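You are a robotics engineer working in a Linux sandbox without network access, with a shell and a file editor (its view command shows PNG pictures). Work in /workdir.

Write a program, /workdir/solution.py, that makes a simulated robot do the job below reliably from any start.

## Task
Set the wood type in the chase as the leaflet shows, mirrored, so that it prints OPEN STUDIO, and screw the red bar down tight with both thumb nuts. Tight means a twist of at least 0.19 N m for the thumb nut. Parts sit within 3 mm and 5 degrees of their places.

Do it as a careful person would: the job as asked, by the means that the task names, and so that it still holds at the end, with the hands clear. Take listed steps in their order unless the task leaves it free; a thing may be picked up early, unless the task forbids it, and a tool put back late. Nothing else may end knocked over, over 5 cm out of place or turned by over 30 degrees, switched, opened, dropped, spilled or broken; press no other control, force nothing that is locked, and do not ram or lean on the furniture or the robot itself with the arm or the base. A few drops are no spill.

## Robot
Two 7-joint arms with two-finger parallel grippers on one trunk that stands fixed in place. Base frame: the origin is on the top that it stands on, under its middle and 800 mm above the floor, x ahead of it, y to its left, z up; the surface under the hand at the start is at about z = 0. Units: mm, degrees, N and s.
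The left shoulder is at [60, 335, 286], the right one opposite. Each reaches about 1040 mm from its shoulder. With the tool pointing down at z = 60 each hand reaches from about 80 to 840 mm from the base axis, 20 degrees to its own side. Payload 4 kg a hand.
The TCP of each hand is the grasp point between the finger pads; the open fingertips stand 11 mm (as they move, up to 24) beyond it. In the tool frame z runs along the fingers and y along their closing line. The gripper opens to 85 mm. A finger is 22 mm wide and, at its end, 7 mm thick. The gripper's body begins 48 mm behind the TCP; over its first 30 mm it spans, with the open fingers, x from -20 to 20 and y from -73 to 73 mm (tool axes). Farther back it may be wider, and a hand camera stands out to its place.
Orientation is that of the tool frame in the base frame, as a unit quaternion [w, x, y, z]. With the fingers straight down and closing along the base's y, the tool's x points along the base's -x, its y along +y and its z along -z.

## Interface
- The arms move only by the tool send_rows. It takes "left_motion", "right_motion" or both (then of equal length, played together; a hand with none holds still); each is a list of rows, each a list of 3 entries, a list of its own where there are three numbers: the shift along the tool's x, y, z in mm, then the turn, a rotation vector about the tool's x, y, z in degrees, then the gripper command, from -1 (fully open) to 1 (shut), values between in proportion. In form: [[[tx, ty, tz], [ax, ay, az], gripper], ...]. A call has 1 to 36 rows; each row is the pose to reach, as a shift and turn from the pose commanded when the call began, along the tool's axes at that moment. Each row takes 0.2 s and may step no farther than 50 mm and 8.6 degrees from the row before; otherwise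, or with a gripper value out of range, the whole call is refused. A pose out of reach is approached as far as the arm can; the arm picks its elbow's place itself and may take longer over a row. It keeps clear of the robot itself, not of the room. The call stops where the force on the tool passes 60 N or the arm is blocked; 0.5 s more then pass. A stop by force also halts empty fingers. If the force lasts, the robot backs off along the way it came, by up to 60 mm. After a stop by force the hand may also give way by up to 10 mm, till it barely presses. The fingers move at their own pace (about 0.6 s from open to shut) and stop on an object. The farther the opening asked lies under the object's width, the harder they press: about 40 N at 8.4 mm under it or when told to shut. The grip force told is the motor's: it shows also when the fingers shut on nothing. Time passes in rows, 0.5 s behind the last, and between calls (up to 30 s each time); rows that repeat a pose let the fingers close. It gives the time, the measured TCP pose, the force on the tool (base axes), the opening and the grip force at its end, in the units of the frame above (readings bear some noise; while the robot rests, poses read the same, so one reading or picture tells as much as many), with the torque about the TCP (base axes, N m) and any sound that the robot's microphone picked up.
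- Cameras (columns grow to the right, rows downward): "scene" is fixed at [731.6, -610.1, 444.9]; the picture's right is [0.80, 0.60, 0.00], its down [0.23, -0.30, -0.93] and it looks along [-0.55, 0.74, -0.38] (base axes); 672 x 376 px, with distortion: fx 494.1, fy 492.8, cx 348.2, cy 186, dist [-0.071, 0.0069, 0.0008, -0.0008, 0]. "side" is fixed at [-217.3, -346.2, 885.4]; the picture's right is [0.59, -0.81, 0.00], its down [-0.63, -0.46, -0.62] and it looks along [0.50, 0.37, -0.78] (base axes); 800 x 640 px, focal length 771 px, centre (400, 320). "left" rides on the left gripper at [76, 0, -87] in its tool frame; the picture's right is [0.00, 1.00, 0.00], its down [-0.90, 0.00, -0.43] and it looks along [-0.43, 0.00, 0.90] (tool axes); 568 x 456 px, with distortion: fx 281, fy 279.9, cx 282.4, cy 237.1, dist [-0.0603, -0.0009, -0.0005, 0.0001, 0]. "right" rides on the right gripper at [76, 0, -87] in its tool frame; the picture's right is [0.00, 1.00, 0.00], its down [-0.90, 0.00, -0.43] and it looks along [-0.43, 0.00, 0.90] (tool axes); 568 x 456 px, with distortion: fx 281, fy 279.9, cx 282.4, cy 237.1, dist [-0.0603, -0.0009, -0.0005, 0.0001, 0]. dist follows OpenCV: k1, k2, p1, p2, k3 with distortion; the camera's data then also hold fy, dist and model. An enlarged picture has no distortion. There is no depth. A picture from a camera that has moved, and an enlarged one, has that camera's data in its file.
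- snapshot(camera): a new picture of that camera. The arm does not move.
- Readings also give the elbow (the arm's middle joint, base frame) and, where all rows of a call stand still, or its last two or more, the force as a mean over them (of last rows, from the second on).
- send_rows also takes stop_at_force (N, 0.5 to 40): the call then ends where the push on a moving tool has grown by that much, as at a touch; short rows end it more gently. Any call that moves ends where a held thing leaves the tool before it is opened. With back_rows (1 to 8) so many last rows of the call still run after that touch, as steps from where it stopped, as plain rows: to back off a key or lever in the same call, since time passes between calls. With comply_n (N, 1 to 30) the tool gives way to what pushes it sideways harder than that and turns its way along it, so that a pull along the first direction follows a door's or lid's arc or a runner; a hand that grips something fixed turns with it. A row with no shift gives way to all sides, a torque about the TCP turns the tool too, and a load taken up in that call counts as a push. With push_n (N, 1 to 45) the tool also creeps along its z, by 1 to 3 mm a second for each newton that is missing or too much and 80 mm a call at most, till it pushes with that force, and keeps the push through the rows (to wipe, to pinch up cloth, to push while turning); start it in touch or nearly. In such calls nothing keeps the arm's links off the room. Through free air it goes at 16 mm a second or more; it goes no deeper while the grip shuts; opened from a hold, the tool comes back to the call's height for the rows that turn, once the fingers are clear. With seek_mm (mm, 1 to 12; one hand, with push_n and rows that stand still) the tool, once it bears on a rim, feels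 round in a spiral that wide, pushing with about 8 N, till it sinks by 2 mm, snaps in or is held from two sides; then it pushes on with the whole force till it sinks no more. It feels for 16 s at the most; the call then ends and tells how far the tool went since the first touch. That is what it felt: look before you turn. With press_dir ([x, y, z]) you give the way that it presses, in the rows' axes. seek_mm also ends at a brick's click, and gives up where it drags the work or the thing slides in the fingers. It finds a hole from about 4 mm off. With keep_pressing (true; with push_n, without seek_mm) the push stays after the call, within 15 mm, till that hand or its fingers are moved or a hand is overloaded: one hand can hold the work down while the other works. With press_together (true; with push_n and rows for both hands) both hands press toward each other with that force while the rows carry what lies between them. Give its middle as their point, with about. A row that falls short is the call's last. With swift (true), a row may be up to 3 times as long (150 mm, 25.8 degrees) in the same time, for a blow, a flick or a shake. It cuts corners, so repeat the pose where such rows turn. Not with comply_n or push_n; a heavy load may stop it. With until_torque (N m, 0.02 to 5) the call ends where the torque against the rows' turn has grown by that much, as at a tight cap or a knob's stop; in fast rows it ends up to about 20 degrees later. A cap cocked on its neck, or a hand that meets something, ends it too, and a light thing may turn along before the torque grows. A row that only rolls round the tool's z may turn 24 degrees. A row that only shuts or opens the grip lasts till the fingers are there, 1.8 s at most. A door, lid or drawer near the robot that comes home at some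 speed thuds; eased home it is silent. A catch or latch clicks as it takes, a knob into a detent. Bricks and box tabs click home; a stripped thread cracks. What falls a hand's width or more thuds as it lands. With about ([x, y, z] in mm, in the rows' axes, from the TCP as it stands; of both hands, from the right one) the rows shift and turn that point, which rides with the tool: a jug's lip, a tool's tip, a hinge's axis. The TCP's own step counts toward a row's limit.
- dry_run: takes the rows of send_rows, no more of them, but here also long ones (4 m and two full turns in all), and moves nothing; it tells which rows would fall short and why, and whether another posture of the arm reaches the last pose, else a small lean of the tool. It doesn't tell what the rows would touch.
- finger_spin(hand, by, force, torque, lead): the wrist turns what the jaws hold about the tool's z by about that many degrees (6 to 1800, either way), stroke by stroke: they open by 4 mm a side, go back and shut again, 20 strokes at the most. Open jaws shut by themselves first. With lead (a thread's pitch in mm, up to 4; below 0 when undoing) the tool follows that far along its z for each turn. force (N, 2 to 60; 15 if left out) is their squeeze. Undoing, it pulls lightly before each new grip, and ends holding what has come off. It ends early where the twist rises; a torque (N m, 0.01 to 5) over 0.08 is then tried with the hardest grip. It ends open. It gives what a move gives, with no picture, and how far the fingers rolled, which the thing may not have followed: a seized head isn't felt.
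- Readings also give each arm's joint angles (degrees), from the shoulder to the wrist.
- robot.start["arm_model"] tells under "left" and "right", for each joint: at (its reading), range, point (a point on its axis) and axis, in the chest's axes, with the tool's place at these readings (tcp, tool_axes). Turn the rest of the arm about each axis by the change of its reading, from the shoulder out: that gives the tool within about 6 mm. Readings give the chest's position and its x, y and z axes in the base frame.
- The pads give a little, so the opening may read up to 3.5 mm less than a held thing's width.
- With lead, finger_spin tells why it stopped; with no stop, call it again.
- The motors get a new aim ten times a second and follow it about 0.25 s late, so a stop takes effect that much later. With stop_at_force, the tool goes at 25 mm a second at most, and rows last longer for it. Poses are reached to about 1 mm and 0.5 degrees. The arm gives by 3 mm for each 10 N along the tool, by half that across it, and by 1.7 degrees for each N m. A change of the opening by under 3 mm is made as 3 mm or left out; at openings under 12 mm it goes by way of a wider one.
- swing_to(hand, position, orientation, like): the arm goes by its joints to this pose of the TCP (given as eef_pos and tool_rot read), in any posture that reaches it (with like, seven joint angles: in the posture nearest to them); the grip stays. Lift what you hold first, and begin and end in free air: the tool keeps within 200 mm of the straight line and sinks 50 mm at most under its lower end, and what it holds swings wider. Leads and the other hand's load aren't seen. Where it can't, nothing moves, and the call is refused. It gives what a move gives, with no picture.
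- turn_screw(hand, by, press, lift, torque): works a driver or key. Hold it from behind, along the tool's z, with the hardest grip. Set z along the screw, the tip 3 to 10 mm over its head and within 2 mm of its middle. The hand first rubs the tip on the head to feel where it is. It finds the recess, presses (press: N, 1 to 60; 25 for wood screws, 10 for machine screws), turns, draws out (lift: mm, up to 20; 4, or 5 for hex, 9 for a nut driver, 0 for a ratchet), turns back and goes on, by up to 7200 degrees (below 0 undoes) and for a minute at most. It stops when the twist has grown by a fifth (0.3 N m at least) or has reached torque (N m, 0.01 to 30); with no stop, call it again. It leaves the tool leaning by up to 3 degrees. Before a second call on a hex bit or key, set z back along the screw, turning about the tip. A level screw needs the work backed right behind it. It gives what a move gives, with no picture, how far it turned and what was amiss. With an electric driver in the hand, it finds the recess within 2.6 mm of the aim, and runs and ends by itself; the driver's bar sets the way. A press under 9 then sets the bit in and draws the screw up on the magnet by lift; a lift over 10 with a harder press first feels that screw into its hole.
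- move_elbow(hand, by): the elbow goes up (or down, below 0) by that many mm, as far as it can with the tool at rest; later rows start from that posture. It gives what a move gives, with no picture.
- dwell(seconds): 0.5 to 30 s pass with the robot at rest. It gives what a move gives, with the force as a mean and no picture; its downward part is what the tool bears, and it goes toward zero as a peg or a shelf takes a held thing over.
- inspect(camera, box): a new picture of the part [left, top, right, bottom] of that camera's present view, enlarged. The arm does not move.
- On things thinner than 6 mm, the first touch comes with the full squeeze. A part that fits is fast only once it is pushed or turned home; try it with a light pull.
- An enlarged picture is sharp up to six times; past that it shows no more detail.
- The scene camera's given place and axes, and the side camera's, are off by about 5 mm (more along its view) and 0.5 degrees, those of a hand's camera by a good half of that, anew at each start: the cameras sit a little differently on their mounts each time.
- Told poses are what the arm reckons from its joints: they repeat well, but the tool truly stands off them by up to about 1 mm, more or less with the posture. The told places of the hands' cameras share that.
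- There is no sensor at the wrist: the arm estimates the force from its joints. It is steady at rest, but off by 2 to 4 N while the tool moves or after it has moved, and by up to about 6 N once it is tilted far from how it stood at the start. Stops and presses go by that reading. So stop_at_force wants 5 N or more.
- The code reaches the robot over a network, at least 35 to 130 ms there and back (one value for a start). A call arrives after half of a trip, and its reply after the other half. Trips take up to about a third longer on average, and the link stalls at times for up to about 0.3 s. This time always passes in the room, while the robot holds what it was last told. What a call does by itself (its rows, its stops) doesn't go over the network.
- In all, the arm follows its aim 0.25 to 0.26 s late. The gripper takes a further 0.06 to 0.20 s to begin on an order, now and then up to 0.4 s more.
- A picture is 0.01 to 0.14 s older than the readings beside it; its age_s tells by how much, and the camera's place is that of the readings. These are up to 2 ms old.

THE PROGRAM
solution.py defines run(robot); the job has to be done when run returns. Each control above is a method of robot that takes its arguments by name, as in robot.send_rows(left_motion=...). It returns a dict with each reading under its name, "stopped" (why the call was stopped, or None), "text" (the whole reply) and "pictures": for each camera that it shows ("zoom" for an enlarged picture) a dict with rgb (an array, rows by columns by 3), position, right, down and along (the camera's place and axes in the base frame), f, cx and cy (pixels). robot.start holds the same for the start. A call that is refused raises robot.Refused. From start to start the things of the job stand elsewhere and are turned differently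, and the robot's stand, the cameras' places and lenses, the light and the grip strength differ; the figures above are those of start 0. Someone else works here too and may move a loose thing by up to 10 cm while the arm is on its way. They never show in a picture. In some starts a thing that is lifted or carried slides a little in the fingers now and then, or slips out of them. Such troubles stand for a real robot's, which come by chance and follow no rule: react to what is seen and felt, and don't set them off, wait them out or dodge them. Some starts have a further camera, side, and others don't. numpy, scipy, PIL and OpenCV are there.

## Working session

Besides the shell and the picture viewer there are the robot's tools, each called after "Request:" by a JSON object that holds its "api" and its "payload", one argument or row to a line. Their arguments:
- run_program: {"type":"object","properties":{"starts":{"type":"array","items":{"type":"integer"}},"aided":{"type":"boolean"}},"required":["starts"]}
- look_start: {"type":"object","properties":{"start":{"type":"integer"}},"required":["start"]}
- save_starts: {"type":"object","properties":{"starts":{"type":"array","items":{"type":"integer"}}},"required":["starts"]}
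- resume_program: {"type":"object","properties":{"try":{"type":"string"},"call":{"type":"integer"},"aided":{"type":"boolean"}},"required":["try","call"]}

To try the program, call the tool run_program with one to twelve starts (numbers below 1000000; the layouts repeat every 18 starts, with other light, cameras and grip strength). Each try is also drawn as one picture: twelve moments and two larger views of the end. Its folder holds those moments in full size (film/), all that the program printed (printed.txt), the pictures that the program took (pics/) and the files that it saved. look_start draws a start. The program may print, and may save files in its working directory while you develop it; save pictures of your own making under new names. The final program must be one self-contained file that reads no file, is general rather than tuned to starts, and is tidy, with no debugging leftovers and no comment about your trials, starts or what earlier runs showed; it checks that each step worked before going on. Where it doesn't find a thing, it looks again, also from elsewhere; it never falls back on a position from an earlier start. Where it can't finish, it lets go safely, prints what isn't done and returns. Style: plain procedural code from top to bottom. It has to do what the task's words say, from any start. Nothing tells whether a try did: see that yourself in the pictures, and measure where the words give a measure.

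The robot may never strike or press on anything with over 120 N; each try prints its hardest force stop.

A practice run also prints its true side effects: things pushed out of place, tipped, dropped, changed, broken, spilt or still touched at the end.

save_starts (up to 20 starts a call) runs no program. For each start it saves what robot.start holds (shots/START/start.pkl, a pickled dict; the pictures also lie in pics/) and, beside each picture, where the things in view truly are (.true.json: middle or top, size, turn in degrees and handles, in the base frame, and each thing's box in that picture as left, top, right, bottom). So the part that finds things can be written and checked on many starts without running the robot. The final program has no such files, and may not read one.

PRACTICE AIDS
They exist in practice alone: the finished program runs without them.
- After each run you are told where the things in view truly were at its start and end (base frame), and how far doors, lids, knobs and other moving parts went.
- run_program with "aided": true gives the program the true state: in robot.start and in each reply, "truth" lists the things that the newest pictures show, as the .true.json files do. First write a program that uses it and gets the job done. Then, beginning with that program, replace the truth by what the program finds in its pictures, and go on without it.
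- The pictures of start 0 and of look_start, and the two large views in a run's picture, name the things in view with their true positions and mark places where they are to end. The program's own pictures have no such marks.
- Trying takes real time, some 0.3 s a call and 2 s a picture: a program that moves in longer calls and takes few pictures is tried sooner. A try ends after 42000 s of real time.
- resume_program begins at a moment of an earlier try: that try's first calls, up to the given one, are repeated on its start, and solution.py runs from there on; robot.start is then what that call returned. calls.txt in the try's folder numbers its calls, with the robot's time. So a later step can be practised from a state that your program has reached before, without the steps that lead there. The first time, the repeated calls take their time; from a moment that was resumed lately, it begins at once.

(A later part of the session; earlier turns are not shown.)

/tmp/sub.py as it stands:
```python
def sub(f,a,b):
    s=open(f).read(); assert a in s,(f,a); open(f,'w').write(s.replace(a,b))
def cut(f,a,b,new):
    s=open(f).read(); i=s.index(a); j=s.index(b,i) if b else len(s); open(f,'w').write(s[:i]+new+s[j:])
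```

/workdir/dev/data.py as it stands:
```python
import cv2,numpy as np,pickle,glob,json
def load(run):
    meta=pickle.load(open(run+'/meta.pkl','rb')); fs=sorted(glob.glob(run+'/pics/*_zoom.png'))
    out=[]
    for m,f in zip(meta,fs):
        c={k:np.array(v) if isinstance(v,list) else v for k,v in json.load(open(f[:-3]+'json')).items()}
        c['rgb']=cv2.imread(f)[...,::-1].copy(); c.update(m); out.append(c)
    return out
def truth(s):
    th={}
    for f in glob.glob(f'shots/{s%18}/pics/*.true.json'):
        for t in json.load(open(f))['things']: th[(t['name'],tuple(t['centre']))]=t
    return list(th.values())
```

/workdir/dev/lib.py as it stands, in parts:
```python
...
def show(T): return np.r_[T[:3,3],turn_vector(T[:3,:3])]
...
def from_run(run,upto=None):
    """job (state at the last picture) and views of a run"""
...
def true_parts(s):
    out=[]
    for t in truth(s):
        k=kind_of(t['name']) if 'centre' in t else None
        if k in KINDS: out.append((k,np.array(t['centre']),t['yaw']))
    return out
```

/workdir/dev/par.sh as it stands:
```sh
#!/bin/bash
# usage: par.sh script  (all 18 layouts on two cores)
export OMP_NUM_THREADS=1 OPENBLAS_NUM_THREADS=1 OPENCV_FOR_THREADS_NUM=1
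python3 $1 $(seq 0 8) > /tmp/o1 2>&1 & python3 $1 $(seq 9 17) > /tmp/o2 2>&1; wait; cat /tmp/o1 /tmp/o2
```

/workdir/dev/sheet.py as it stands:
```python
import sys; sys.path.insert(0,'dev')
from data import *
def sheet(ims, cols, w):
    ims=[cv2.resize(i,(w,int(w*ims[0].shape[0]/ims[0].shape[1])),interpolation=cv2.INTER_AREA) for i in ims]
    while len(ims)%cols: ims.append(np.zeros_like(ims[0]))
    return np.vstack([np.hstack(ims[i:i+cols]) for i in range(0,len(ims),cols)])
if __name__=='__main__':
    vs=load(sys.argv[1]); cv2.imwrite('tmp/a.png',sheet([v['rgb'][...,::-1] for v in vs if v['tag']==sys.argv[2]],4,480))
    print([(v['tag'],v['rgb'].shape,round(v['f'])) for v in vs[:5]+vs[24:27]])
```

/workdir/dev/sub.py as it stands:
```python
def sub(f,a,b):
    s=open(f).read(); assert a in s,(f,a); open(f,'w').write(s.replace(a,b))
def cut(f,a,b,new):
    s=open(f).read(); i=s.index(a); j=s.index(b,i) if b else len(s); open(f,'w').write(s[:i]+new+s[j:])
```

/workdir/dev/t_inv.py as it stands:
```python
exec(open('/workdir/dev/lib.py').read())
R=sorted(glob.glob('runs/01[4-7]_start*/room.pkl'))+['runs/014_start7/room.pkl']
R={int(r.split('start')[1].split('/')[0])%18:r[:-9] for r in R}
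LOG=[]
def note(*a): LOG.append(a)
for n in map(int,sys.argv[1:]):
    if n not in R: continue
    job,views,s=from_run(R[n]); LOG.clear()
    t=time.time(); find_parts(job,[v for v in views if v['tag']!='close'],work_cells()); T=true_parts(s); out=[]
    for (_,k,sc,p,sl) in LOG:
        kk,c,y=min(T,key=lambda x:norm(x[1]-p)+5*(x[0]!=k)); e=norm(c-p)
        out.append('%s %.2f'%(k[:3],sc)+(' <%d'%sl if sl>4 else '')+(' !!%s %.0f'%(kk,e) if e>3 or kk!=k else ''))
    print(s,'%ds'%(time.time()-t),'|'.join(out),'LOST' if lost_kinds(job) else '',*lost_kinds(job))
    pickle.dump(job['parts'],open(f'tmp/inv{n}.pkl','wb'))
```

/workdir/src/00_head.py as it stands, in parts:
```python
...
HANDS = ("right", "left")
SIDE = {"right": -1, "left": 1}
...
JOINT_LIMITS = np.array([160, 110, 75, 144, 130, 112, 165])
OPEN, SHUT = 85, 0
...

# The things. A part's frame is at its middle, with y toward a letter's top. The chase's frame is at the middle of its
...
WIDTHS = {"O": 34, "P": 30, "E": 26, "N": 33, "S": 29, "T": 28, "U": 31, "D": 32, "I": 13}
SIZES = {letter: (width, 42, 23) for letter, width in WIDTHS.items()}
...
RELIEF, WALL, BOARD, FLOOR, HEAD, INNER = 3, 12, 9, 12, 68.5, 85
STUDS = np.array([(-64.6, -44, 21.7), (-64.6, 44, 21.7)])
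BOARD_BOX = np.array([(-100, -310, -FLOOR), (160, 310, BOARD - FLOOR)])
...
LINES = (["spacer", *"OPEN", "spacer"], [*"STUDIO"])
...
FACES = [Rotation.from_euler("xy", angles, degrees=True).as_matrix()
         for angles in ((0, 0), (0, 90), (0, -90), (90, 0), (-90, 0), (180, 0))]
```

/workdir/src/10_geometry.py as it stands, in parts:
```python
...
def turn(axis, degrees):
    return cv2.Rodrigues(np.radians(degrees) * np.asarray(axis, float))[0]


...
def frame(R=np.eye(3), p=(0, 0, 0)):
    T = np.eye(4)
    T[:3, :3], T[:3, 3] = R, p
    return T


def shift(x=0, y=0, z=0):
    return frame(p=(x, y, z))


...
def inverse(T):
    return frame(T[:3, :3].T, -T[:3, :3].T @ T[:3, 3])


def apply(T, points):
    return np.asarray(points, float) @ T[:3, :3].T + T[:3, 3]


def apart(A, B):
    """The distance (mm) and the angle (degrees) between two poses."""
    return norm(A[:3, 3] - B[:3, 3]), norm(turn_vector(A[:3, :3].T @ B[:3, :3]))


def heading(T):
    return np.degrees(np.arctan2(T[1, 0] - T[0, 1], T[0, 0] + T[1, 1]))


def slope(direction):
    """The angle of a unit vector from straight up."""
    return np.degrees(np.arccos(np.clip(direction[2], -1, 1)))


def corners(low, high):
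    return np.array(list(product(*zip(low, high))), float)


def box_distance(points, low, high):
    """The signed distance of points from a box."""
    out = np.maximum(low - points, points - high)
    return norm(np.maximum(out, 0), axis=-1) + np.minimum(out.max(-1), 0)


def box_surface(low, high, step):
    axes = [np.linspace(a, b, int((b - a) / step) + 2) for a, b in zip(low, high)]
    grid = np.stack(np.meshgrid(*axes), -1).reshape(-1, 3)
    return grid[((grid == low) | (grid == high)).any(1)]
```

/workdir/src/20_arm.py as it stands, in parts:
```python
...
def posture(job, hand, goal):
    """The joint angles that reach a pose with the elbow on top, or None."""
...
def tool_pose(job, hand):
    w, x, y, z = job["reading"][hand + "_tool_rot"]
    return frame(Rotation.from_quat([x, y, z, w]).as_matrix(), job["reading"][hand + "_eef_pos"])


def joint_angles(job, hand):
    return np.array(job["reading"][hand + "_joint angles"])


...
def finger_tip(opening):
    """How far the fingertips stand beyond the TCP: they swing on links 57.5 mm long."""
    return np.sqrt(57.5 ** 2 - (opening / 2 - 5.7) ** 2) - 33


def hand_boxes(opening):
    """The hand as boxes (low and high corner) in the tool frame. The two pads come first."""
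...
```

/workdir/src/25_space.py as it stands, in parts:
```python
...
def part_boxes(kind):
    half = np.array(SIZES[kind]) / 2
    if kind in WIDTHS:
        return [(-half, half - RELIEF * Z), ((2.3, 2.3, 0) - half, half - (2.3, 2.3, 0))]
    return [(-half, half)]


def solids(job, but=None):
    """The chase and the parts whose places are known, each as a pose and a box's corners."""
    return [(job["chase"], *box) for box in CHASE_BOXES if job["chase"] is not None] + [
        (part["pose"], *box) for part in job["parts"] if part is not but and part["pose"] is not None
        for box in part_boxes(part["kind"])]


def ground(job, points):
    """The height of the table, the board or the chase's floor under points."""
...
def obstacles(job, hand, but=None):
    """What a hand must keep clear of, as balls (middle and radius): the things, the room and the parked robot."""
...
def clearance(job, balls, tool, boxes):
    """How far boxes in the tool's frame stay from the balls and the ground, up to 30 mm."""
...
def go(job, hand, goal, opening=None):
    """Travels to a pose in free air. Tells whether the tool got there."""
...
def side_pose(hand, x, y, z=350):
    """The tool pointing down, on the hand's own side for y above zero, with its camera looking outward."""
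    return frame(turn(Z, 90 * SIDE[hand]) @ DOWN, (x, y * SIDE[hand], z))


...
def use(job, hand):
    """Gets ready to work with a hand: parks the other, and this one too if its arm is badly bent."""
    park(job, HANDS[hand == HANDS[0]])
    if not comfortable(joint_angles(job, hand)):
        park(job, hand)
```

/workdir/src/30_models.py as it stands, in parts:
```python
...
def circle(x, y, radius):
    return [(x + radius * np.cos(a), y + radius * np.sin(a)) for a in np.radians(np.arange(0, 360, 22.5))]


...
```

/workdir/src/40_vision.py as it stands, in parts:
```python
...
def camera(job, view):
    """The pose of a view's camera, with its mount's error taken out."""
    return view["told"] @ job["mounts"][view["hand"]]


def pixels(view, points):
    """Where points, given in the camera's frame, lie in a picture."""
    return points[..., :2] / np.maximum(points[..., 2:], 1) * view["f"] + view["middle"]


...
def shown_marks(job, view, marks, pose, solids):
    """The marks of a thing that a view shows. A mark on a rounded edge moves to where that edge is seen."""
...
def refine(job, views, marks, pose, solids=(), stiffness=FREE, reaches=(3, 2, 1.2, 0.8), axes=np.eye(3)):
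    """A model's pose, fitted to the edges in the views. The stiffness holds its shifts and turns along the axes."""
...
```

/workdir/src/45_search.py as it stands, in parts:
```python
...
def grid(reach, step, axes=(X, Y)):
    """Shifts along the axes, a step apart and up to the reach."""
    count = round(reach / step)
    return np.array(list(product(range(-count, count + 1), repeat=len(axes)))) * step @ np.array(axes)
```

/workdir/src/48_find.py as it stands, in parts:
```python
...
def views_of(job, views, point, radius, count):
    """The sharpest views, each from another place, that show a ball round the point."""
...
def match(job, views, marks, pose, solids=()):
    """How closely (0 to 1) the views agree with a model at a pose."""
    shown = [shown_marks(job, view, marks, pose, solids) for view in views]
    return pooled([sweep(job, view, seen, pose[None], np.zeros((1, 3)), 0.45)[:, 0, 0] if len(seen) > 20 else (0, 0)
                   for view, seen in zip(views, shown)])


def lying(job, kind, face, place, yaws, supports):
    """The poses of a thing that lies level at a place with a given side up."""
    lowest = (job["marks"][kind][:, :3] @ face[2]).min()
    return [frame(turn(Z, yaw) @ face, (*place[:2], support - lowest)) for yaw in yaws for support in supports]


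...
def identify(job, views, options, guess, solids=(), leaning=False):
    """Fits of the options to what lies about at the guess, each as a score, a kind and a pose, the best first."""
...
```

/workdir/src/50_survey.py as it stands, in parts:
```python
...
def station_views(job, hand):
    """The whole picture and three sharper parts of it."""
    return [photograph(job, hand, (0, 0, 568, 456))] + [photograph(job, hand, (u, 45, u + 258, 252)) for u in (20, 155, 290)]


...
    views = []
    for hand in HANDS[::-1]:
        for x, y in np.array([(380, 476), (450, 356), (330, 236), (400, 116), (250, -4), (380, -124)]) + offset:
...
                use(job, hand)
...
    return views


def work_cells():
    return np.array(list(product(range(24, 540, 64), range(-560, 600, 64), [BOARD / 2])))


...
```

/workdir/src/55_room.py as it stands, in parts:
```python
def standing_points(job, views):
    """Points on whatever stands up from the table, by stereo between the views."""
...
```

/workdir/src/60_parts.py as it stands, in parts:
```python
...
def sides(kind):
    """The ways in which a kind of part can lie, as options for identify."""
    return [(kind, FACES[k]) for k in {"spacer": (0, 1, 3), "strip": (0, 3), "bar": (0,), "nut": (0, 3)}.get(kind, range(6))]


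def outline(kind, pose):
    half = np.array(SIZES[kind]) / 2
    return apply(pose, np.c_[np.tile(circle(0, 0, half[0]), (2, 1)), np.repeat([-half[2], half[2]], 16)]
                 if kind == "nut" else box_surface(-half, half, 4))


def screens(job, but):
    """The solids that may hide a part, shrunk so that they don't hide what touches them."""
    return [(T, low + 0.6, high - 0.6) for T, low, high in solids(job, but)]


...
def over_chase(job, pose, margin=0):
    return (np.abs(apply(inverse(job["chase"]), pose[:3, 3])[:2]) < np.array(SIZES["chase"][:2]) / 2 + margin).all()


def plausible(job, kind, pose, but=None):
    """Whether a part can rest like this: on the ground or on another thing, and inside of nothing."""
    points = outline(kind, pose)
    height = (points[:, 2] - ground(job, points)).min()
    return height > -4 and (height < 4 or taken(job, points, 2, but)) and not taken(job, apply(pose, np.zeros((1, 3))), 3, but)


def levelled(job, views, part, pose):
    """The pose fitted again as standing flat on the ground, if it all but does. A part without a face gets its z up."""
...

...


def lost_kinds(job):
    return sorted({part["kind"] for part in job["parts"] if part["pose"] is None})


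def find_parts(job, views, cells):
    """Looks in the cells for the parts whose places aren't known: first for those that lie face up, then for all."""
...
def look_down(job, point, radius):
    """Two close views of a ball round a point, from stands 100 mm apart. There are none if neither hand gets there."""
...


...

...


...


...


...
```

```bash
cd /workdir && grep -n "finger_spin" -B6 -A4 dev/t_bar.py | cut -c1-220; grep -h "spin\|twist\|roll" $(grep -l "twist" runs/00*/printed.txt) | cut -c1-420 | head -6
cat >> src/60_parts.py <<'E'


def follow_chase(job, views):
    """Fits the chase anew, since the arms' readings stray a little with the posture. What lies in it goes along."""
    marks, before = job["marks"]["chase"], job["chase"]
    pose = refine(job, views, marks, before, screens(job, None), (1, 1, 3, 100, 100, 2), (1.8, 1.2, 0.8, 0.6))
    job["chase"] = frame(turn(Z, heading(pose)), (*pose[:2, 3], FLOOR))
    for part in job["parts"]:
        if part["pose"] is not None and over_chase(job, part["pose"]):
            part["pose"] = job["chase"] @ inverse(before) @ part["pose"]


def in_sight(job, views, part):
    """The views that show a good share of a part."""
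    marks = job["marks"][part["kind"]]
    return [view for view in views_of(job, views, part["pose"][:3, 3], 22, 4)
            if len(shown_marks(job, view, marks, part["pose"], screens(job, part))) > 0.2 * len(marks)]


def recheck(job, views):
    """Fits anew each part that two of the views show, and notes whether it is still there."""
    for part in job["parts"]:
        seeing = in_sight(job, views, part) if part["pose"] is not None else []
        if len(seeing) >= 2:
            marks, others = job["marks"][part["kind"]], screens(job, part)
            pose = levelled(job, seeing, part, refine(job, seeing, marks, part["pose"], others, (0.3,) * 6, (2, 1.5, 1, 0.7)))
            score = match(job, seeing, marks, pose, others)
            part["sure"] = score > 0.68 and plausible(job, part["kind"], pose, part)
            if not part["sure"] or max(apart(pose, part["pose"])) > 2: note("   recheck", part["kind"], score, part["sure"], show(inverse(part["pose"]) @ pose))
            if part["sure"]:
                part["pose"] = pose


def view_radius(kind):
    return 70 if SIZES[kind][0] < 100 else 110


def recognise(job, views, part):
    """Tells whether the views show this very part about where it is thought to be, and notes its pose.

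    If they show another letter there, the two were mixed up, and change places in the list.
    """
    kind, marks, others = part["kind"], job["marks"][part["kind"]], screens(job, part)
    loose = [other for other in job["parts"] if other["pose"] is None or not over_chase(job, other["pose"])]
    rivals = {other["kind"]: other for other in loose if kind in WIDTHS and other["kind"] in WIDTHS and other["kind"] != kind}
    fits = identify(job, views, sides(kind) + list(product(rivals, FACES[:1])), part["pose"], others, leaning=True)
    fits.append((match(job, views, marks, part["pose"], others), kind, part["pose"]))
    score, seen, pose = max(fits, key=lambda fit: fit[0] * plausible(job, *fit[1:], part))
    note("   recognise", kind, "as", seen, score, fits[-1][0], show(inverse(part["pose"]) @ pose), round(slope(pose[:3, 2])))
    if score < 0.68 or not plausible(job, seen, pose, part):
        job["false"].append((kind, part["pose"]))
        part.update(pose=None, sure=False)
    elif seen != kind:
        part.update(pose=rivals[seen]["pose"], sure=False)
        rivals[seen].update(pose=pose, sure=False)
    else:
        part.update(pose=levelled(job, views, part, pose), sure=True)
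    return part["sure"]


def examine(job, part):
    """Goes and looks closely at a part. Tells whether it is there."""
    in_chase = over_chase(job, part["pose"])
    views = look_down(job, part["pose"][:3, 3], view_radius(part["kind"]) + 20 * in_chase)
    part["sure"] = False
    if in_chase and views:
        follow_chase(job, views)
    recheck(job, views)
    return bool(views) and (in_chase and part["sure"] or recognise(job, views, part))


def clear_room(job):
    """Takes the points that belong to parts out of the room's."""
    for T, low, high in solids(job):
        job["room"] = job["room"][box_distance(apply(inverse(T), job["room"]), low, high) > 14]


def search(job, place, reach, offset):
    """Surveys the work place within a reach of a place again, for the lost parts and those that have moved."""
    views = survey(job, offset, place, reach + 110)
    for part in job["parts"]:
        part["sure"] = part["sure"] or part["pose"] is not None and not over_chase(job, part["pose"])
    loose = [part for part in job["parts"] if part["sure"] and not over_chase(job, part["pose"])]
    recheck(job, views, loose)
    for part in loose:
        part["pose"] = part["pose"] if part["sure"] else None
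    cells = np.array([cell for cell in work_cells() if norm(cell[:2] - place[:2]) < reach + 40])
    raised = [cell + (0, 0, z) for cell in cells if over_chase(job, frame(p=cell), 50) for z in (12, 27)]
    find_parts(job, views, [*cells, *raised])
    clear_room(job)
E
python3 - <<'E'
exec(open('/workdir/dev/sub.py').read())
f='src/60_parts.py'
cut(f,'def recheck(','def view_radius','''def recheck(job, views, parts):
    """Fits anew each of the parts that two of the views show, and notes whether it is still there."""
    for part in parts:
        seeing = in_sight(job, views, part)
        if len(seeing) >= 2:
            marks, others = job["marks"][part["kind"]], screens(job, part)
            pose = levelled(job, seeing, part, refine(job, seeing, marks, part["pose"], others, (0.3,) * 6, (2, 1.5, 1, 0.7)))
            score = match(job, seeing, marks, pose, others)
            part["sure"] = score > 0.68 and plausible(job, part["kind"], pose, part)
            if not part["sure"] or max(apart(pose, part["pose"])) > 2: note("   recheck", part["kind"], score, part["sure"], show(inverse(part["pose"]) @ pose))
            if part["sure"]:
                part["pose"] = pose


''')
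sub(f,'    recheck(job, views)\n    return','    recheck(job, views, known_parts(job))\n    return')
sub(f,'def lost_kinds(job):','''def known_parts(job):
    return [part for part in job["parts"] if part["pose"] is not None]


def lost_kinds(job):''')
sub(f,'''    for part in job["parts"]:
        if part["pose"] is not None and over_chase(job, part["pose"]):''','''    for part in known_parts(job):
        if over_chase(job, part["pose"]):''')
cut(f,'    for part in job["parts"]:\n        part["sure"] = part["sure"] or','    cells = np.array','''    loose = [part for part in known_parts(job) if not over_chase(job, part["pose"]) and len(in_sight(job, views, part)) >= 2]
    recheck(job, views, loose)
    for part in loose:
        part["pose"] = part["pose"] if part["sure"] else None
''')
cut('src/50_survey.py','def survey(','def work_cells','''def survey(job, offset=(0, 0), place=(0, 0), reach=np.inf):
    """Views of the work place, from a zigzag of stations for each hand: those abreast of a place, within a reach."""
    views = []
    for hand in HANDS[::-1]:
        for x, y in np.array([(380, 476), (450, 356), (330, 236), (400, 116), (250, -4), (380, -124)]) + offset:
            if abs(y * SIDE[hand] - place[1]) < reach:
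                use(job, hand)
                views += station_views(job, hand) if go(job, hand, side_pose(hand, x, y), OPEN) else []
    return views


''')
E
cat > src/65_forme.py <<'E'


# ---------------------------------------------------------------- the forme

def make_slot(kind, x, y, side=0, bottom=0):
    """A part's place in the chase's frame, and the side toward which it is packed."""
    return {"kind": kind, "pose": frame(turn(Z, -90), (x, y, bottom + SIZES[kind][2] / 2)), "side": side,
            "done": False, "tight": False, "steps": 0, "pushes": 0}


def make_slots():
    """All places in the order of work. A line is packed from both walls, and its third piece closes it."""
    lines = []
    for x, kinds in zip((HEAD - 21, HEAD - 76), LINES):
        widths = np.array([SIZES[kind][0] for kind in kinds])
        middles, slack = np.cumsum(widths) - widths / 2 - widths.sum() / 2, INNER - widths.sum() / 2
        lines.append([make_slot(kinds[k], x, middles[k] + side * slack, side)
                      for k, side in ((0, -1), (1, -1), (5, 1), (4, 1), (3, 1), (2, 0))])
    nuts = [make_slot("nut", x, y, bottom=SIZES["bar"][2]) for x, y, _ in STUDS]
    return [*lines[0], make_slot("strip", HEAD - 48.5, 0), *lines[1], make_slot("bar", STUDS[0, 0] + 11, 0), *nuts]


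def spins(kind):
    """The turns about its own z that leave a part looking the same."""
    step = 30 if kind == "nut" else 180 if kind in ("spacer", "strip", *"OSNI") else 360
    return [frame(turn(Z, angle)) for angle in range(0, 360, step)]


def misfit(job, part, slot):
    """How a part lies off a slot: its shift in the chase's frame, and its angle."""
    pose = inverse(job["chase"]) @ part["pose"]
    angle = slope(pose[:3, 2]) if slot["kind"] == "nut" else min(apart(slot["pose"] @ S, pose)[1] for S in spins(slot["kind"]))
    return pose[:3, 3] - slot["pose"][:3, 3], angle


def sits(job, part, slot):
    if part["kind"] != slot["kind"] or part["pose"] is None:
        return False
    offset, angle = misfit(job, part, slot)
    return norm(offset[:2]) < 2.6 and abs(offset[2]) < 1.6 and angle < 4


def finished(job, slot):
    return slot["done"] and any(part["sure"] and sits(job, part, slot) for part in job["parts"])


def part_for(job, slot):
    """The nearest part of a slot's kind that isn't set in another slot. One whose place isn't known comes last."""
    others = [other for other in job["slots"] if other is not slot]
    free = [part for part in job["parts"] if part["kind"] == slot["kind"] and not any(sits(job, part, other) for other in others)]
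    return min(free, key=lambda part: 250 if part["pose"] is None else min(norm(misfit(job, part, slot)[0]) / 3, 249))


def on_stud(job, part):
    """Whether a part is a nut that sits on one of the studs."""
    local = apply(inverse(job["chase"]), part["pose"][:3, 3])
    near = norm(STUDS[:, :2] - local[:2], axis=1).min() < 2.5 and local[2] < STUDS[0, 2] + 8
    return part["kind"] == "nut" and near and slope(part["pose"][:3, 2]) < 8
E
cat > src/70_plan.py <<'E'


# ---------------------------------------------------------------- planning

def grasps(kind, pose):
    """The ways to grip a part as it lies, the best first: a cost, the tool's pose in the part's frame and the width."""
    low, high = part_boxes(kind)[0]
    down, ways = -pose[2, :3], []
    for yaw in range(0, 360, 30 if kind == "nut" else 90):
        closing = turn(Z, yaw) @ Y
        across = np.cross(closing, Z)
        inward = max((Z, -Z, across, -across), key=lambda axis: axis @ down + 0.3 * abs(axis[2]))
        width, height = (min(np.abs(axis) @ (high - low), max(high - low)) for axis in (closing, inward))
        if width > 60 or abs(closing @ down) > 0.7:
            continue
        deep = {"bar": 3.5, "nut": height / 2 + 2.5}.get(kind, height / 2)
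        depths = sorted({deep, (deep + 3.5) / 2, 3.5}, reverse=True)
        for tilt, depth, aside in product((0, 12, -12, 24, -24, 35, -35, 45, -45, 55, -55), depths, (0, 3.5, -3.5, 7, -7)):
            approach = turn(closing, tilt) @ inward
            tip = (low + high) / 2 + (depth - height / 2) * inward + aside * np.cross(closing, inward)
            if approach @ down > 0.5:
                grasp = frame(np.c_[np.cross(closing, approach), closing, approach], tip) @ shift(z=-finger_tip(width))
                ways.append((abs(tilt) / 10 + 3 * (deep - depth) / deep + abs(aside) / 5, grasp, width))
    return sorted(ways, key=lambda way: way[0])


def pick_opening(job, hand, balls, tool, width):
    """The opening with which a hand can come to a grip and lift from it, or None."""
    if posture(job, hand, tool) is None or posture(job, hand, tool @ shift(z=-HOVER)) is None:
        return None
    for opening, margin in ((width + 16, 2.5), (width + 8, 1.2)):
        stages = [(tool @ shift(z=-back), opening) for back in (0, 15, 35, HOVER)] + [(shift(z=up) @ tool, width) for up in (0, 20, LIFT)]
        if all(clearance(job, balls, T, hand_boxes(gap)) > margin for T, gap in stages):
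            return opening
    return None


def slot_goals(job, part, slot):
    """The ways of a part into its slot: its pose when lowered, its pose when let go, the shift that presses it home,
    and how far it may drop from there. There are none if it doesn't fit between its neighbours.
    """
    kind, pose, toward = slot["kind"], slot["pose"], np.array([1, slot["side"], 0])
    landing, release, press, drop = pose, pose, 0 * Z, 0.7
    if kind == "strip":
        landing, release = shift(-30) @ pose @ frame(turn(Z, 18)), shift(-20) @ pose
    elif kind == "bar":
        drop = STUDS[0, 2] - 2
    elif kind == "nut":
        landing = release = shift(z=STUDS[0, 2] - SIZES["bar"][2] - 3) @ pose
    else:
        half, back = np.array(SIZES[kind])[[1, 0]] / 2, np.zeros(3)
        points = np.vstack([apply(inverse(job["chase"]) @ T, box_surface(low, high, 4)) for T, low, high in solids(job, part)])
        points = points[:, :2] - pose[:2, 3]
        for k in (0, 1):
            lane = points[np.abs(points[:, 1 - k]) < half[1 - k] - 4, k]
            low, high = lane[lane < 0].max(initial=-99) + half[k], lane[lane >= 0].min(initial=99) - half[k]
            spare = min((high - low) / 2, 1.6)
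            if spare < 0.3:
                return []
            back[k] = np.clip(-1.6 * toward[k], low + spare, high - spare)
        landing, press, drop = frame(p=back) @ pose, toward * (0.4, 0.9, 0), 10.5
        release = pose if slot["side"] else shift(y=back[1]) @ pose
    return [(job["chase"] @ landing @ S, job["chase"] @ release @ S, job["chase"][:3, :3] @ press, drop) for S in spins(kind)]


def open_goals(job, part, near, faces):
    """Goals, as for a slot, that lay a part with one of these sides up on open, level ground that both hands reach."""
    balls = obstacles(job, HANDS[0], part)
    things = KDTree(balls[(balls[:, 2] > BOARD + 1) & (balls[:, 3] < 10), :2])
    places = [place for place in grid(360, 20) + (350, 0, 0)
              if 230 < place[0] < 480 and all(290 < norm(place[:2] - (60, y)) < 680 for y in (-335, 335))]
    goals, used = [], []
    for place in sorted(places, key=lambda place: norm(place - near) + norm(place - job["chase"][:3, 3])):
        if len(used) < 4 and all(norm(place - other) > 70 for other in used) and not over_chase(job, frame(p=place)):
            count = len(goals)
            for face in faces:
                for pose in lying(job, part["kind"], face, place, range(0, 360, 45), ground(job, place[None])):
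                    points = outline(part["kind"], pose)
                    under = ground(job, points + 0.15 * (points - pose[:3, 3]))
                    if np.ptp(under) == 0 and things.query(points[:, :2])[0].min() > 27:
                        goals.append((pose, pose, 0 * Z, 0.7))
            used += [place] * (len(goals) > count)
    return goals


def goal_groups(job, part, slot, pose):
    """The goals for a part that lay like this, best first: its slot, then open ground with it turned ever less upright."""
    if slot is not None:
        yield True, slot_goals(job, part, slot)
    upright, sideways = (FACES[:1], FACES[1:5]) if part["kind"] in WIDTHS else (FACES[::5], FACES[1:5])
    for faces in [upright] + [sideways] * (abs(pose[2, 2]) < 0.5 or pose[2, 2] < 0) + [FACES[5:]] * (pose[2, 2] < -0.5):
        yield False, open_goals(job, part, pose[:3, 3], faces)


def lowering(job, hand, balls, held, goal, final, margin):
    """The tool's poses that lower what it holds to a goal and press it home, as low as the fingers allow; or None."""
    landing, release, press, most = goal
    tools = [T @ inverse(held["pose"]) for T in (landing, release)]
    steepest = 56 if not final else 4 if held["kind"] in ("nut", "bar") else 16
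    if (slope(-tools[0][:3, 2]) > steepest or final and held["kind"] == "nut" and norm(held["pose"][:2, 3]) > 1.5
            or any(posture(job, hand, shift(z=up) @ tools[0]) is None for up in (0, HOVER))):
        return None
    lowest = None
    for drop in (most + HOVER, most + 20, *np.arange(most, 0.6, -0.7)):
        if any(clearance(job, balls, shift(z=drop) @ T, hand_boxes(held["width"] + more)) < margin for T in tools for more in (0, 6)):
            break
        lowest = drop
    if lowest is None or lowest > most:
        return None
    return shift(z=lowest) @ tools[0], frame(p=press + lowest * Z) @ tools[1]


def plan(job, part, slot):
    """How to move a part toward its slot, or with no slot out of the way: the hand, grasp, width and opening; or None."""
    kind, pose = part["kind"], part["pose"]
    balls = {hand: obstacles(job, hand, part) for hand in HANDS}
    ways = [(cost, hand, grasp, width) for cost, grasp, width in grasps(kind, pose) for hand in HANDS
            if all(hand != other or apart(pose @ grasp, T)[0] > 9 or apart(pose @ grasp, T)[1] > 8 for other, T in job["failed"])]
    openings = {}
    for final, goals in goal_groups(job, part, slot, pose):
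        found = []
        for number, (cost, hand, grasp, width) in enumerate(ways):
            if found and cost > found[0][0] + 0.01:
                break
            held = {"kind": kind, "pose": inverse(grasp), "width": width}
            tool = pose @ grasp
            if number not in openings:
                openings[number] = pick_opening(job, hand, balls[hand], tool, width)
            for goal in sorted(goals, key=lambda goal: apart(goal[0], pose)[1]) if openings[number] else []:
                tools = lowering(job, hand, balls[hand], held, goal, final, 1.5)
                if tools is not None:
                    angles = [joint_angles(job, hand), posture(job, hand, tool), posture(job, hand, tools[0])]
                    travel = np.abs(np.diff(angles, axis=0)).max(1).sum() + 150 * (tool_pose(job, hand)[2, 3] > 280)
                    found.append((cost, travel, (hand, grasp, width, openings[number])))
                    break
        if found:
            note("   plan", kind, "final" if final else "staged", found[0][0], len(found))
            return min(found, key=lambda entry: entry[1])[2]
    return None
E
python3 - <<'E'
exec(open('/workdir/dev/sub.py').read())
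sub('src/00_head.py','OPEN, SHUT = 85, 0\n','OPEN, SHUT = 85, 0\nHOVER, LIFT = 55, 45\n')
E
cat > dev/t_plan.py <<'E'
exec(open('/workdir/dev/lib.py').read())
R=sorted(glob.glob('runs/01[4-7]_start*/room.pkl'))
R={int(r.split('start')[1].split('/')[0])%18:r[:-9] for r in R}
LOG=[]
def note(*a): LOG.append(a)
for n in map(int,sys.argv[1:]):
    if n not in R: continue
    job,views,s=from_run(R[n]); job['parts']=pickle.load(open(f'tmp/inv{n}.pkl','rb')); job['room']=pickle.load(open(R[n]+'/room.pkl','rb')); clear_room(job)
    job['slots']=make_slots(); job['failed']=[]; out=[]; t0=time.time()
    close=[v for v in views[56:] if v['tag']=='close']; T=true_parts(s)
    for slot in job['slots']:
        part=part_for(job,slot); LOG.clear(); k=part['kind']; vs=[v for v in close if norm(apply(v['tool'],(55,0,95))-part['pose'][:3,3])<62 and norm(apply(v['tool'],(55,0,95))[:2]-part['pose'][:2,3])>40][:]
        vs=[v for v in vs if norm(pixels(v,apply(inverse(camera(job,v)),part['pose'][:3,3]))-(284,226))<70][-2:]
        txt=k[:3]
        if len(vs)==2:
            recheck(job,vs,[part]); ok=recognise(job,vs,part); sc=[l for l in LOG if 'recognise' in l[0]][0]
            if not ok: out.append(txt+' NOT %s %.2f'%(sc[3],sc[4])); 
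            if part['pose'] is None: continue
            e=min(norm(c-part['pose'][:3,3]) for kk,c,y in T if kk==k); txt+=' %.2f'%sc[4]+(' e%.1f'%e if e>2 else '')
        t=time.time(); w=plan(job,part,slot)
        if w is None: txt+=' NOPLAN'
        else:
            l=[l for l in LOG if 'plan' in l[0]][-1]
            if l[2]!='final' or l[3]>0: txt+=' %s %s c%.1f'%(w[0][0],l[2],l[3])
        if time.time()-t>3: txt+=' %ds'%(time.time()-t)
        out.append(txt); part['pose']=job['chase']@slot['pose']; part['sure']=True
    print(s,'%ds'%(time.time()-t0),'|'.join(out))
E
./dev/par.sh dev/t_plan.py
```

```text
15-    at(250, 0, 12 + 23.5 + 21.8, 52); say(job, 'open'); robot.snapshot(camera='right')
16-    at(250, 0, 120, 52); robot.snapshot(camera='right')
17-    at(331, -123, 100, 42); at(331, -123, 60, 42, n=2); at(331, -123, 14 + 23.2, 42); at(331, -123, 14 + 23.2, 15); say(job, 'nut')
18-    at(331, -123, 100, 15); at(239, -44, 100, 15); at(239, -44, 67, 15, n=3); say(job, 'over stud'); robot.snapshot(camera='right')
19-    at(239, -44, 52, 15, step=1.5, stop_at_force=6); say(job, 'on stud'); robot.snapshot(camera='right')
20-    for i in range(3):
21:        job['reading'] = robot.finger_spin(hand='right', by=1080, force=15, torque=0.26, lead=1.25); say(job, 'spin'); robot.snapshot(camera='right')
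22-    at(239, -44, 120, 50); robot.snapshot(camera='right')
spin t107.2 [239.9, -44.0, 53.3] F [-0.2, -1.3, -1.4] gap 38.9 0.0  ['fingers rolled: 970.0', 'strokes: 6']
spin t178.9 [239.8, -44.1, 50.7] F [-0.8, 0.0, -1.8] gap 38.9 0.0  ['fingers rolled: 900.0', 'strokes: 6']
spin t218.1 [239.7, -44.6, 49.5] F [-1.1, -0.5, -0.3] gap 39.2 0.0 the twist at the wrist rose to the torque asked for ['fingers rolled: 310.0', 'strokes: 4']
Traceback (most recent call last):
  File "/workdir/dev/t_plan.py", line 20, in <module>
    t=time.time(); w=plan(job,part,slot)
                     ~~~~^^^^^^^^^^^^^^^
  File "/workdir/src/70_plan.py", line 120, in plan
    for final, goals in goal_groups(job, part, slot, pose):
                        ~~~~~~~~~~~^^^^^^^^^^^^^^^^^^^^^^^
  File "/workdir/src/70_plan.py", line 91, in goal_groups
    for faces in [upright] + [sideways] * (abs(pose[2, 2]) < 0.5 or pose[2, 2] < 0) + [FACES[5:]] * (pose[2, 2] < -0.5):
                             ~~~~~~~~~~~^~~~~~~~~~~~~~~~~~~~~~~~~~~~~~~~~~~~~~~~~~~
TypeError: can't multiply sequence by non-int of type 'numpy.bool'
Traceback (most recent call last):
  File "/workdir/dev/t_plan.py", line 20, in <module>
    t=time.time(); w=plan(job,part,slot)
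                     ~~~~^^^^^^^^^^^^^^^
  File "/workdir/src/70_plan.py", line 120, in plan
    for final, goals in goal_groups(job, part, slot, pose):
                        ~~~~~~~~~~~^^^^^^^^^^^^^^^^^^^^^^^
  File "/workdir/src/70_plan.py", line 91, in goal_groups
    for faces in [upright] + [sideways] * (abs(pose[2, 2]) < 0.5 or pose[2, 2] < 0) + [FACES[5:]] * (pose[2, 2] < -0.5):
                             ~~~~~~~~~~~^~~~~~~~~~~~~~~~~~~~~~~~~~~~~~~~~~~~~~~~~~~
TypeError: can't multiply sequence by non-int of type 'numpy.bool'
```

```bash
cd /workdir && python3 - <<'E'
exec(open('/workdir/dev/sub.py').read())
cut('src/70_plan.py','def goal_groups','def lowering','''def quarter_turns(kind, R):
    """How many quarter turns a part is from standing upright."""
    return round(slope(R[:3, 2] if kind in WIDTHS else np.abs(R[:3, 2])) / 90)


def goal_groups(job, part, slot, pose):
    """The goals for a part that lay like this, best first: its slot, then open ground with it ever less upright."""
    kind = part["kind"]
    if slot is not None:
        yield True, slot_goals(job, part, slot)
    for turns in range(quarter_turns(kind, pose) + 1):
        yield False, open_goals(job, part, pose[:3, 3], [face for face in FACES if quarter_turns(kind, face) == turns])


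''')
E
./dev/par.sh dev/t_plan.py
```

```text
18 46s spa 0.87|O 0.87 r staged c3.5 4s|spa 0.87 l final c1.2|N 0.90|E 0.90|P 0.89|str 0.91|S 0.90|T 0.90|O 0.89 l staged c2.4 4s|I 0.86 l staged c2.6|D 0.88|U 0.90|bar 0.93|nut 0.83 e2.7|nut 0.76 l staged c0.7 19s
19 35s spa 0.90|O 0.91 r final c1.2|spa 0.90 e2.0 NOPLAN 4s|N 0.89|E 0.89|P 0.90|str 0.91|S 0.87|T 0.75|O 0.89 r final c1.2|I 0.88 r final c1.4|D 0.92 l final c1.2|U 0.92|bar 0.93|nut 0.80 e2.0|nut 0.81 l staged c0.7 13s
21 44s spa 0.90|O 0.92 r final c1.2|spa 0.85|N 0.89|E 0.90 l staged c3.5 4s|P 0.90|str 0.87 NOPLAN 12s|S 0.89|T 0.87|O 0.89 r final c1.2|I 0.88 r final c1.4|D 0.87|U 0.88|bar 0.93|nut 0.80 e2.3|nut 0.80 r staged c1.2 10s
23 29s spa 0.87|O 0.89|spa 0.88 l staged c2.4 5s|N 0.88|E 0.89|P 0.86|str 0.92 r final c2.6|S 0.87 l final c0.7|T 0.85|O 0.89|I 0.88 r final c1.4 4s|D 0.88 NOPLAN 4s|U 0.87|bar 0.93|nut 0.81 e2.1 l final c0.9|nut 0.82 e3.5
24 20s spa 0.91 e2.2 r final c0.7|O 0.91|spa 0.89|N 0.89|E 0.84|P 0.87|str 0.91|S 0.87|T 0.76 e2.4|O 0.91|I 0.88 l final c1.4 4s|D 0.89|U 0.89|bar|nut 0.80 e3.4|nut 0.76 e2.1
26 37s spa 0.87 l final c2.6|O 0.91|spa 0.89|N 0.88|E 0.89|P 0.89|str 0.95|S 0.89|T 0.88 l staged c3.5 5s|O 0.89 r final c1.2|I 0.86 l final c1.4 4s|D 0.81 l final c0.7|U 0.89 r final c1.9|bar 0.92|nut 0.83 r staged c4.4 12s|nut 0.80
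27 35s spa 0.89|O 0.90|spa 0.88 l final c1.9|N 0.90|E 0.90|P 0.90|str 0.92 l final c2.6|S 0.89|T 0.92|O 0.92|I 0.88 l final c1.4 4s|D 0.87|U 0.90|bar 0.93|nut 0.81 l final c0.9|nut 0.82 l staged c2.1 14s
28 67s spa 0.87 l staged c5.5 7s|O 0.90|spa 0.87 r final c1.2|N 0.84|E 0.86|P 0.87|str 0.88 r staged c2.4 8s|S 0.85 NOPLAN 7s|T 0.89|O 0.90|I 0.87 l final c1.4 5s|D 0.83 NOPLAN 4s|U 0.87|bar 0.89|nut 0.76 l staged c7.0 13s|nut 0.81 e3.1 l staged c1.2 9s
29 26s spa 0.90 l final c2.6|O 0.90|spa 0.87|N 0.86|E 0.85|P 0.90|str 0.87|S 0.90 e2.5|T 0.87|O 0.88 r final c1.2|I 0.87 r final c1.4 3s|D 0.83 NOPLAN 4s|U 0.89 l final c1.9 3s|bar 0.90 e2.1|nut 0.78|nut 0.75
30 18s spa 0.91|O 0.92|spa 0.86|N 0.90|E 0.88|P 0.91|str 0.84|S 0.86|T 0.88|O 0.89 l final c1.2|I 0.87 r final c1.4 3s|D 0.88 l final c0.7|U 0.90|bar 0.93|nut 0.85|nut 0.73
31 20s spa 0.91|O 0.89|spa 0.87|N 0.88|E 0.91|P 0.88 e2.2 r final c1.9|str 0.92|S 0.88|T 0.89|O 0.89 r final c1.2|I 0.88 l final c1.4 3s|D 0.83|U 0.89|bar 0.89|nut 0.80|nut 0.84 e2.1
```

```bash
cd /workdir && cat > /tmp/t9.py <<'E'
exec(open('/workdir/dev/lib.py').read())
R=sorted(glob.glob('runs/01[4-7]_start*/room.pkl'))
R={int(r.split('start')[1].split('/')[0])%18:r[:-9] for r in R}
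for n in map(int,sys.argv[1:]):
    if n not in R: continue
    job,views,s=from_run(R[n]); job['parts']=pickle.load(open(f'tmp/inv{n}.pkl','rb'))
    job['room']=standing_points(job,[v for v in views if v['tag']=='wide']); pickle.dump(job['room'],open(f'tmp/room{n}.pkl','wb')); clear_room(job)
    im=np.full((330,600,3),255,np.uint8); px=lambda p:(int(300-p[1]/2),int(310-p[0]/2))
    for p in job['room'][np.argsort(job['room'][:,2])]: cv2.circle(im,px(p),1,(0,170,0) if p[2]<20 else (255,100,0) if p[2]<60 else (0,0,255),-1)
    for T,lo,hi in solids(job)+[(job['chase'],*BOARD_BOX)]: cv2.polylines(im,[cv2.convexHull(np.int32([px(p) for p in apply(T,corners(lo,hi))]))],True,(0,0,0))
    for c,r in (((0,0),48),((60,335),46),((60,-335),46)): cv2.circle(im,px(c),r//2,(128,128,128))
    cv2.putText(im,str(s),(5,320),0,.7,(0,0,0)); cv2.imwrite(f'/tmp/r{n}.png',im)
E
./dev/par.sh /tmp/t9.py; python3 -c "
import cv2,numpy as np
I=[cv2.imread(f'/tmp/r{n}.png') for n in (1,3,5,10,11,8)]
cv2.imwrite('/tmp/a.png',np.vstack([np.hstack(I[i:i+2]) for i in (0,2,4)]))"
```

```text
(no output)
```

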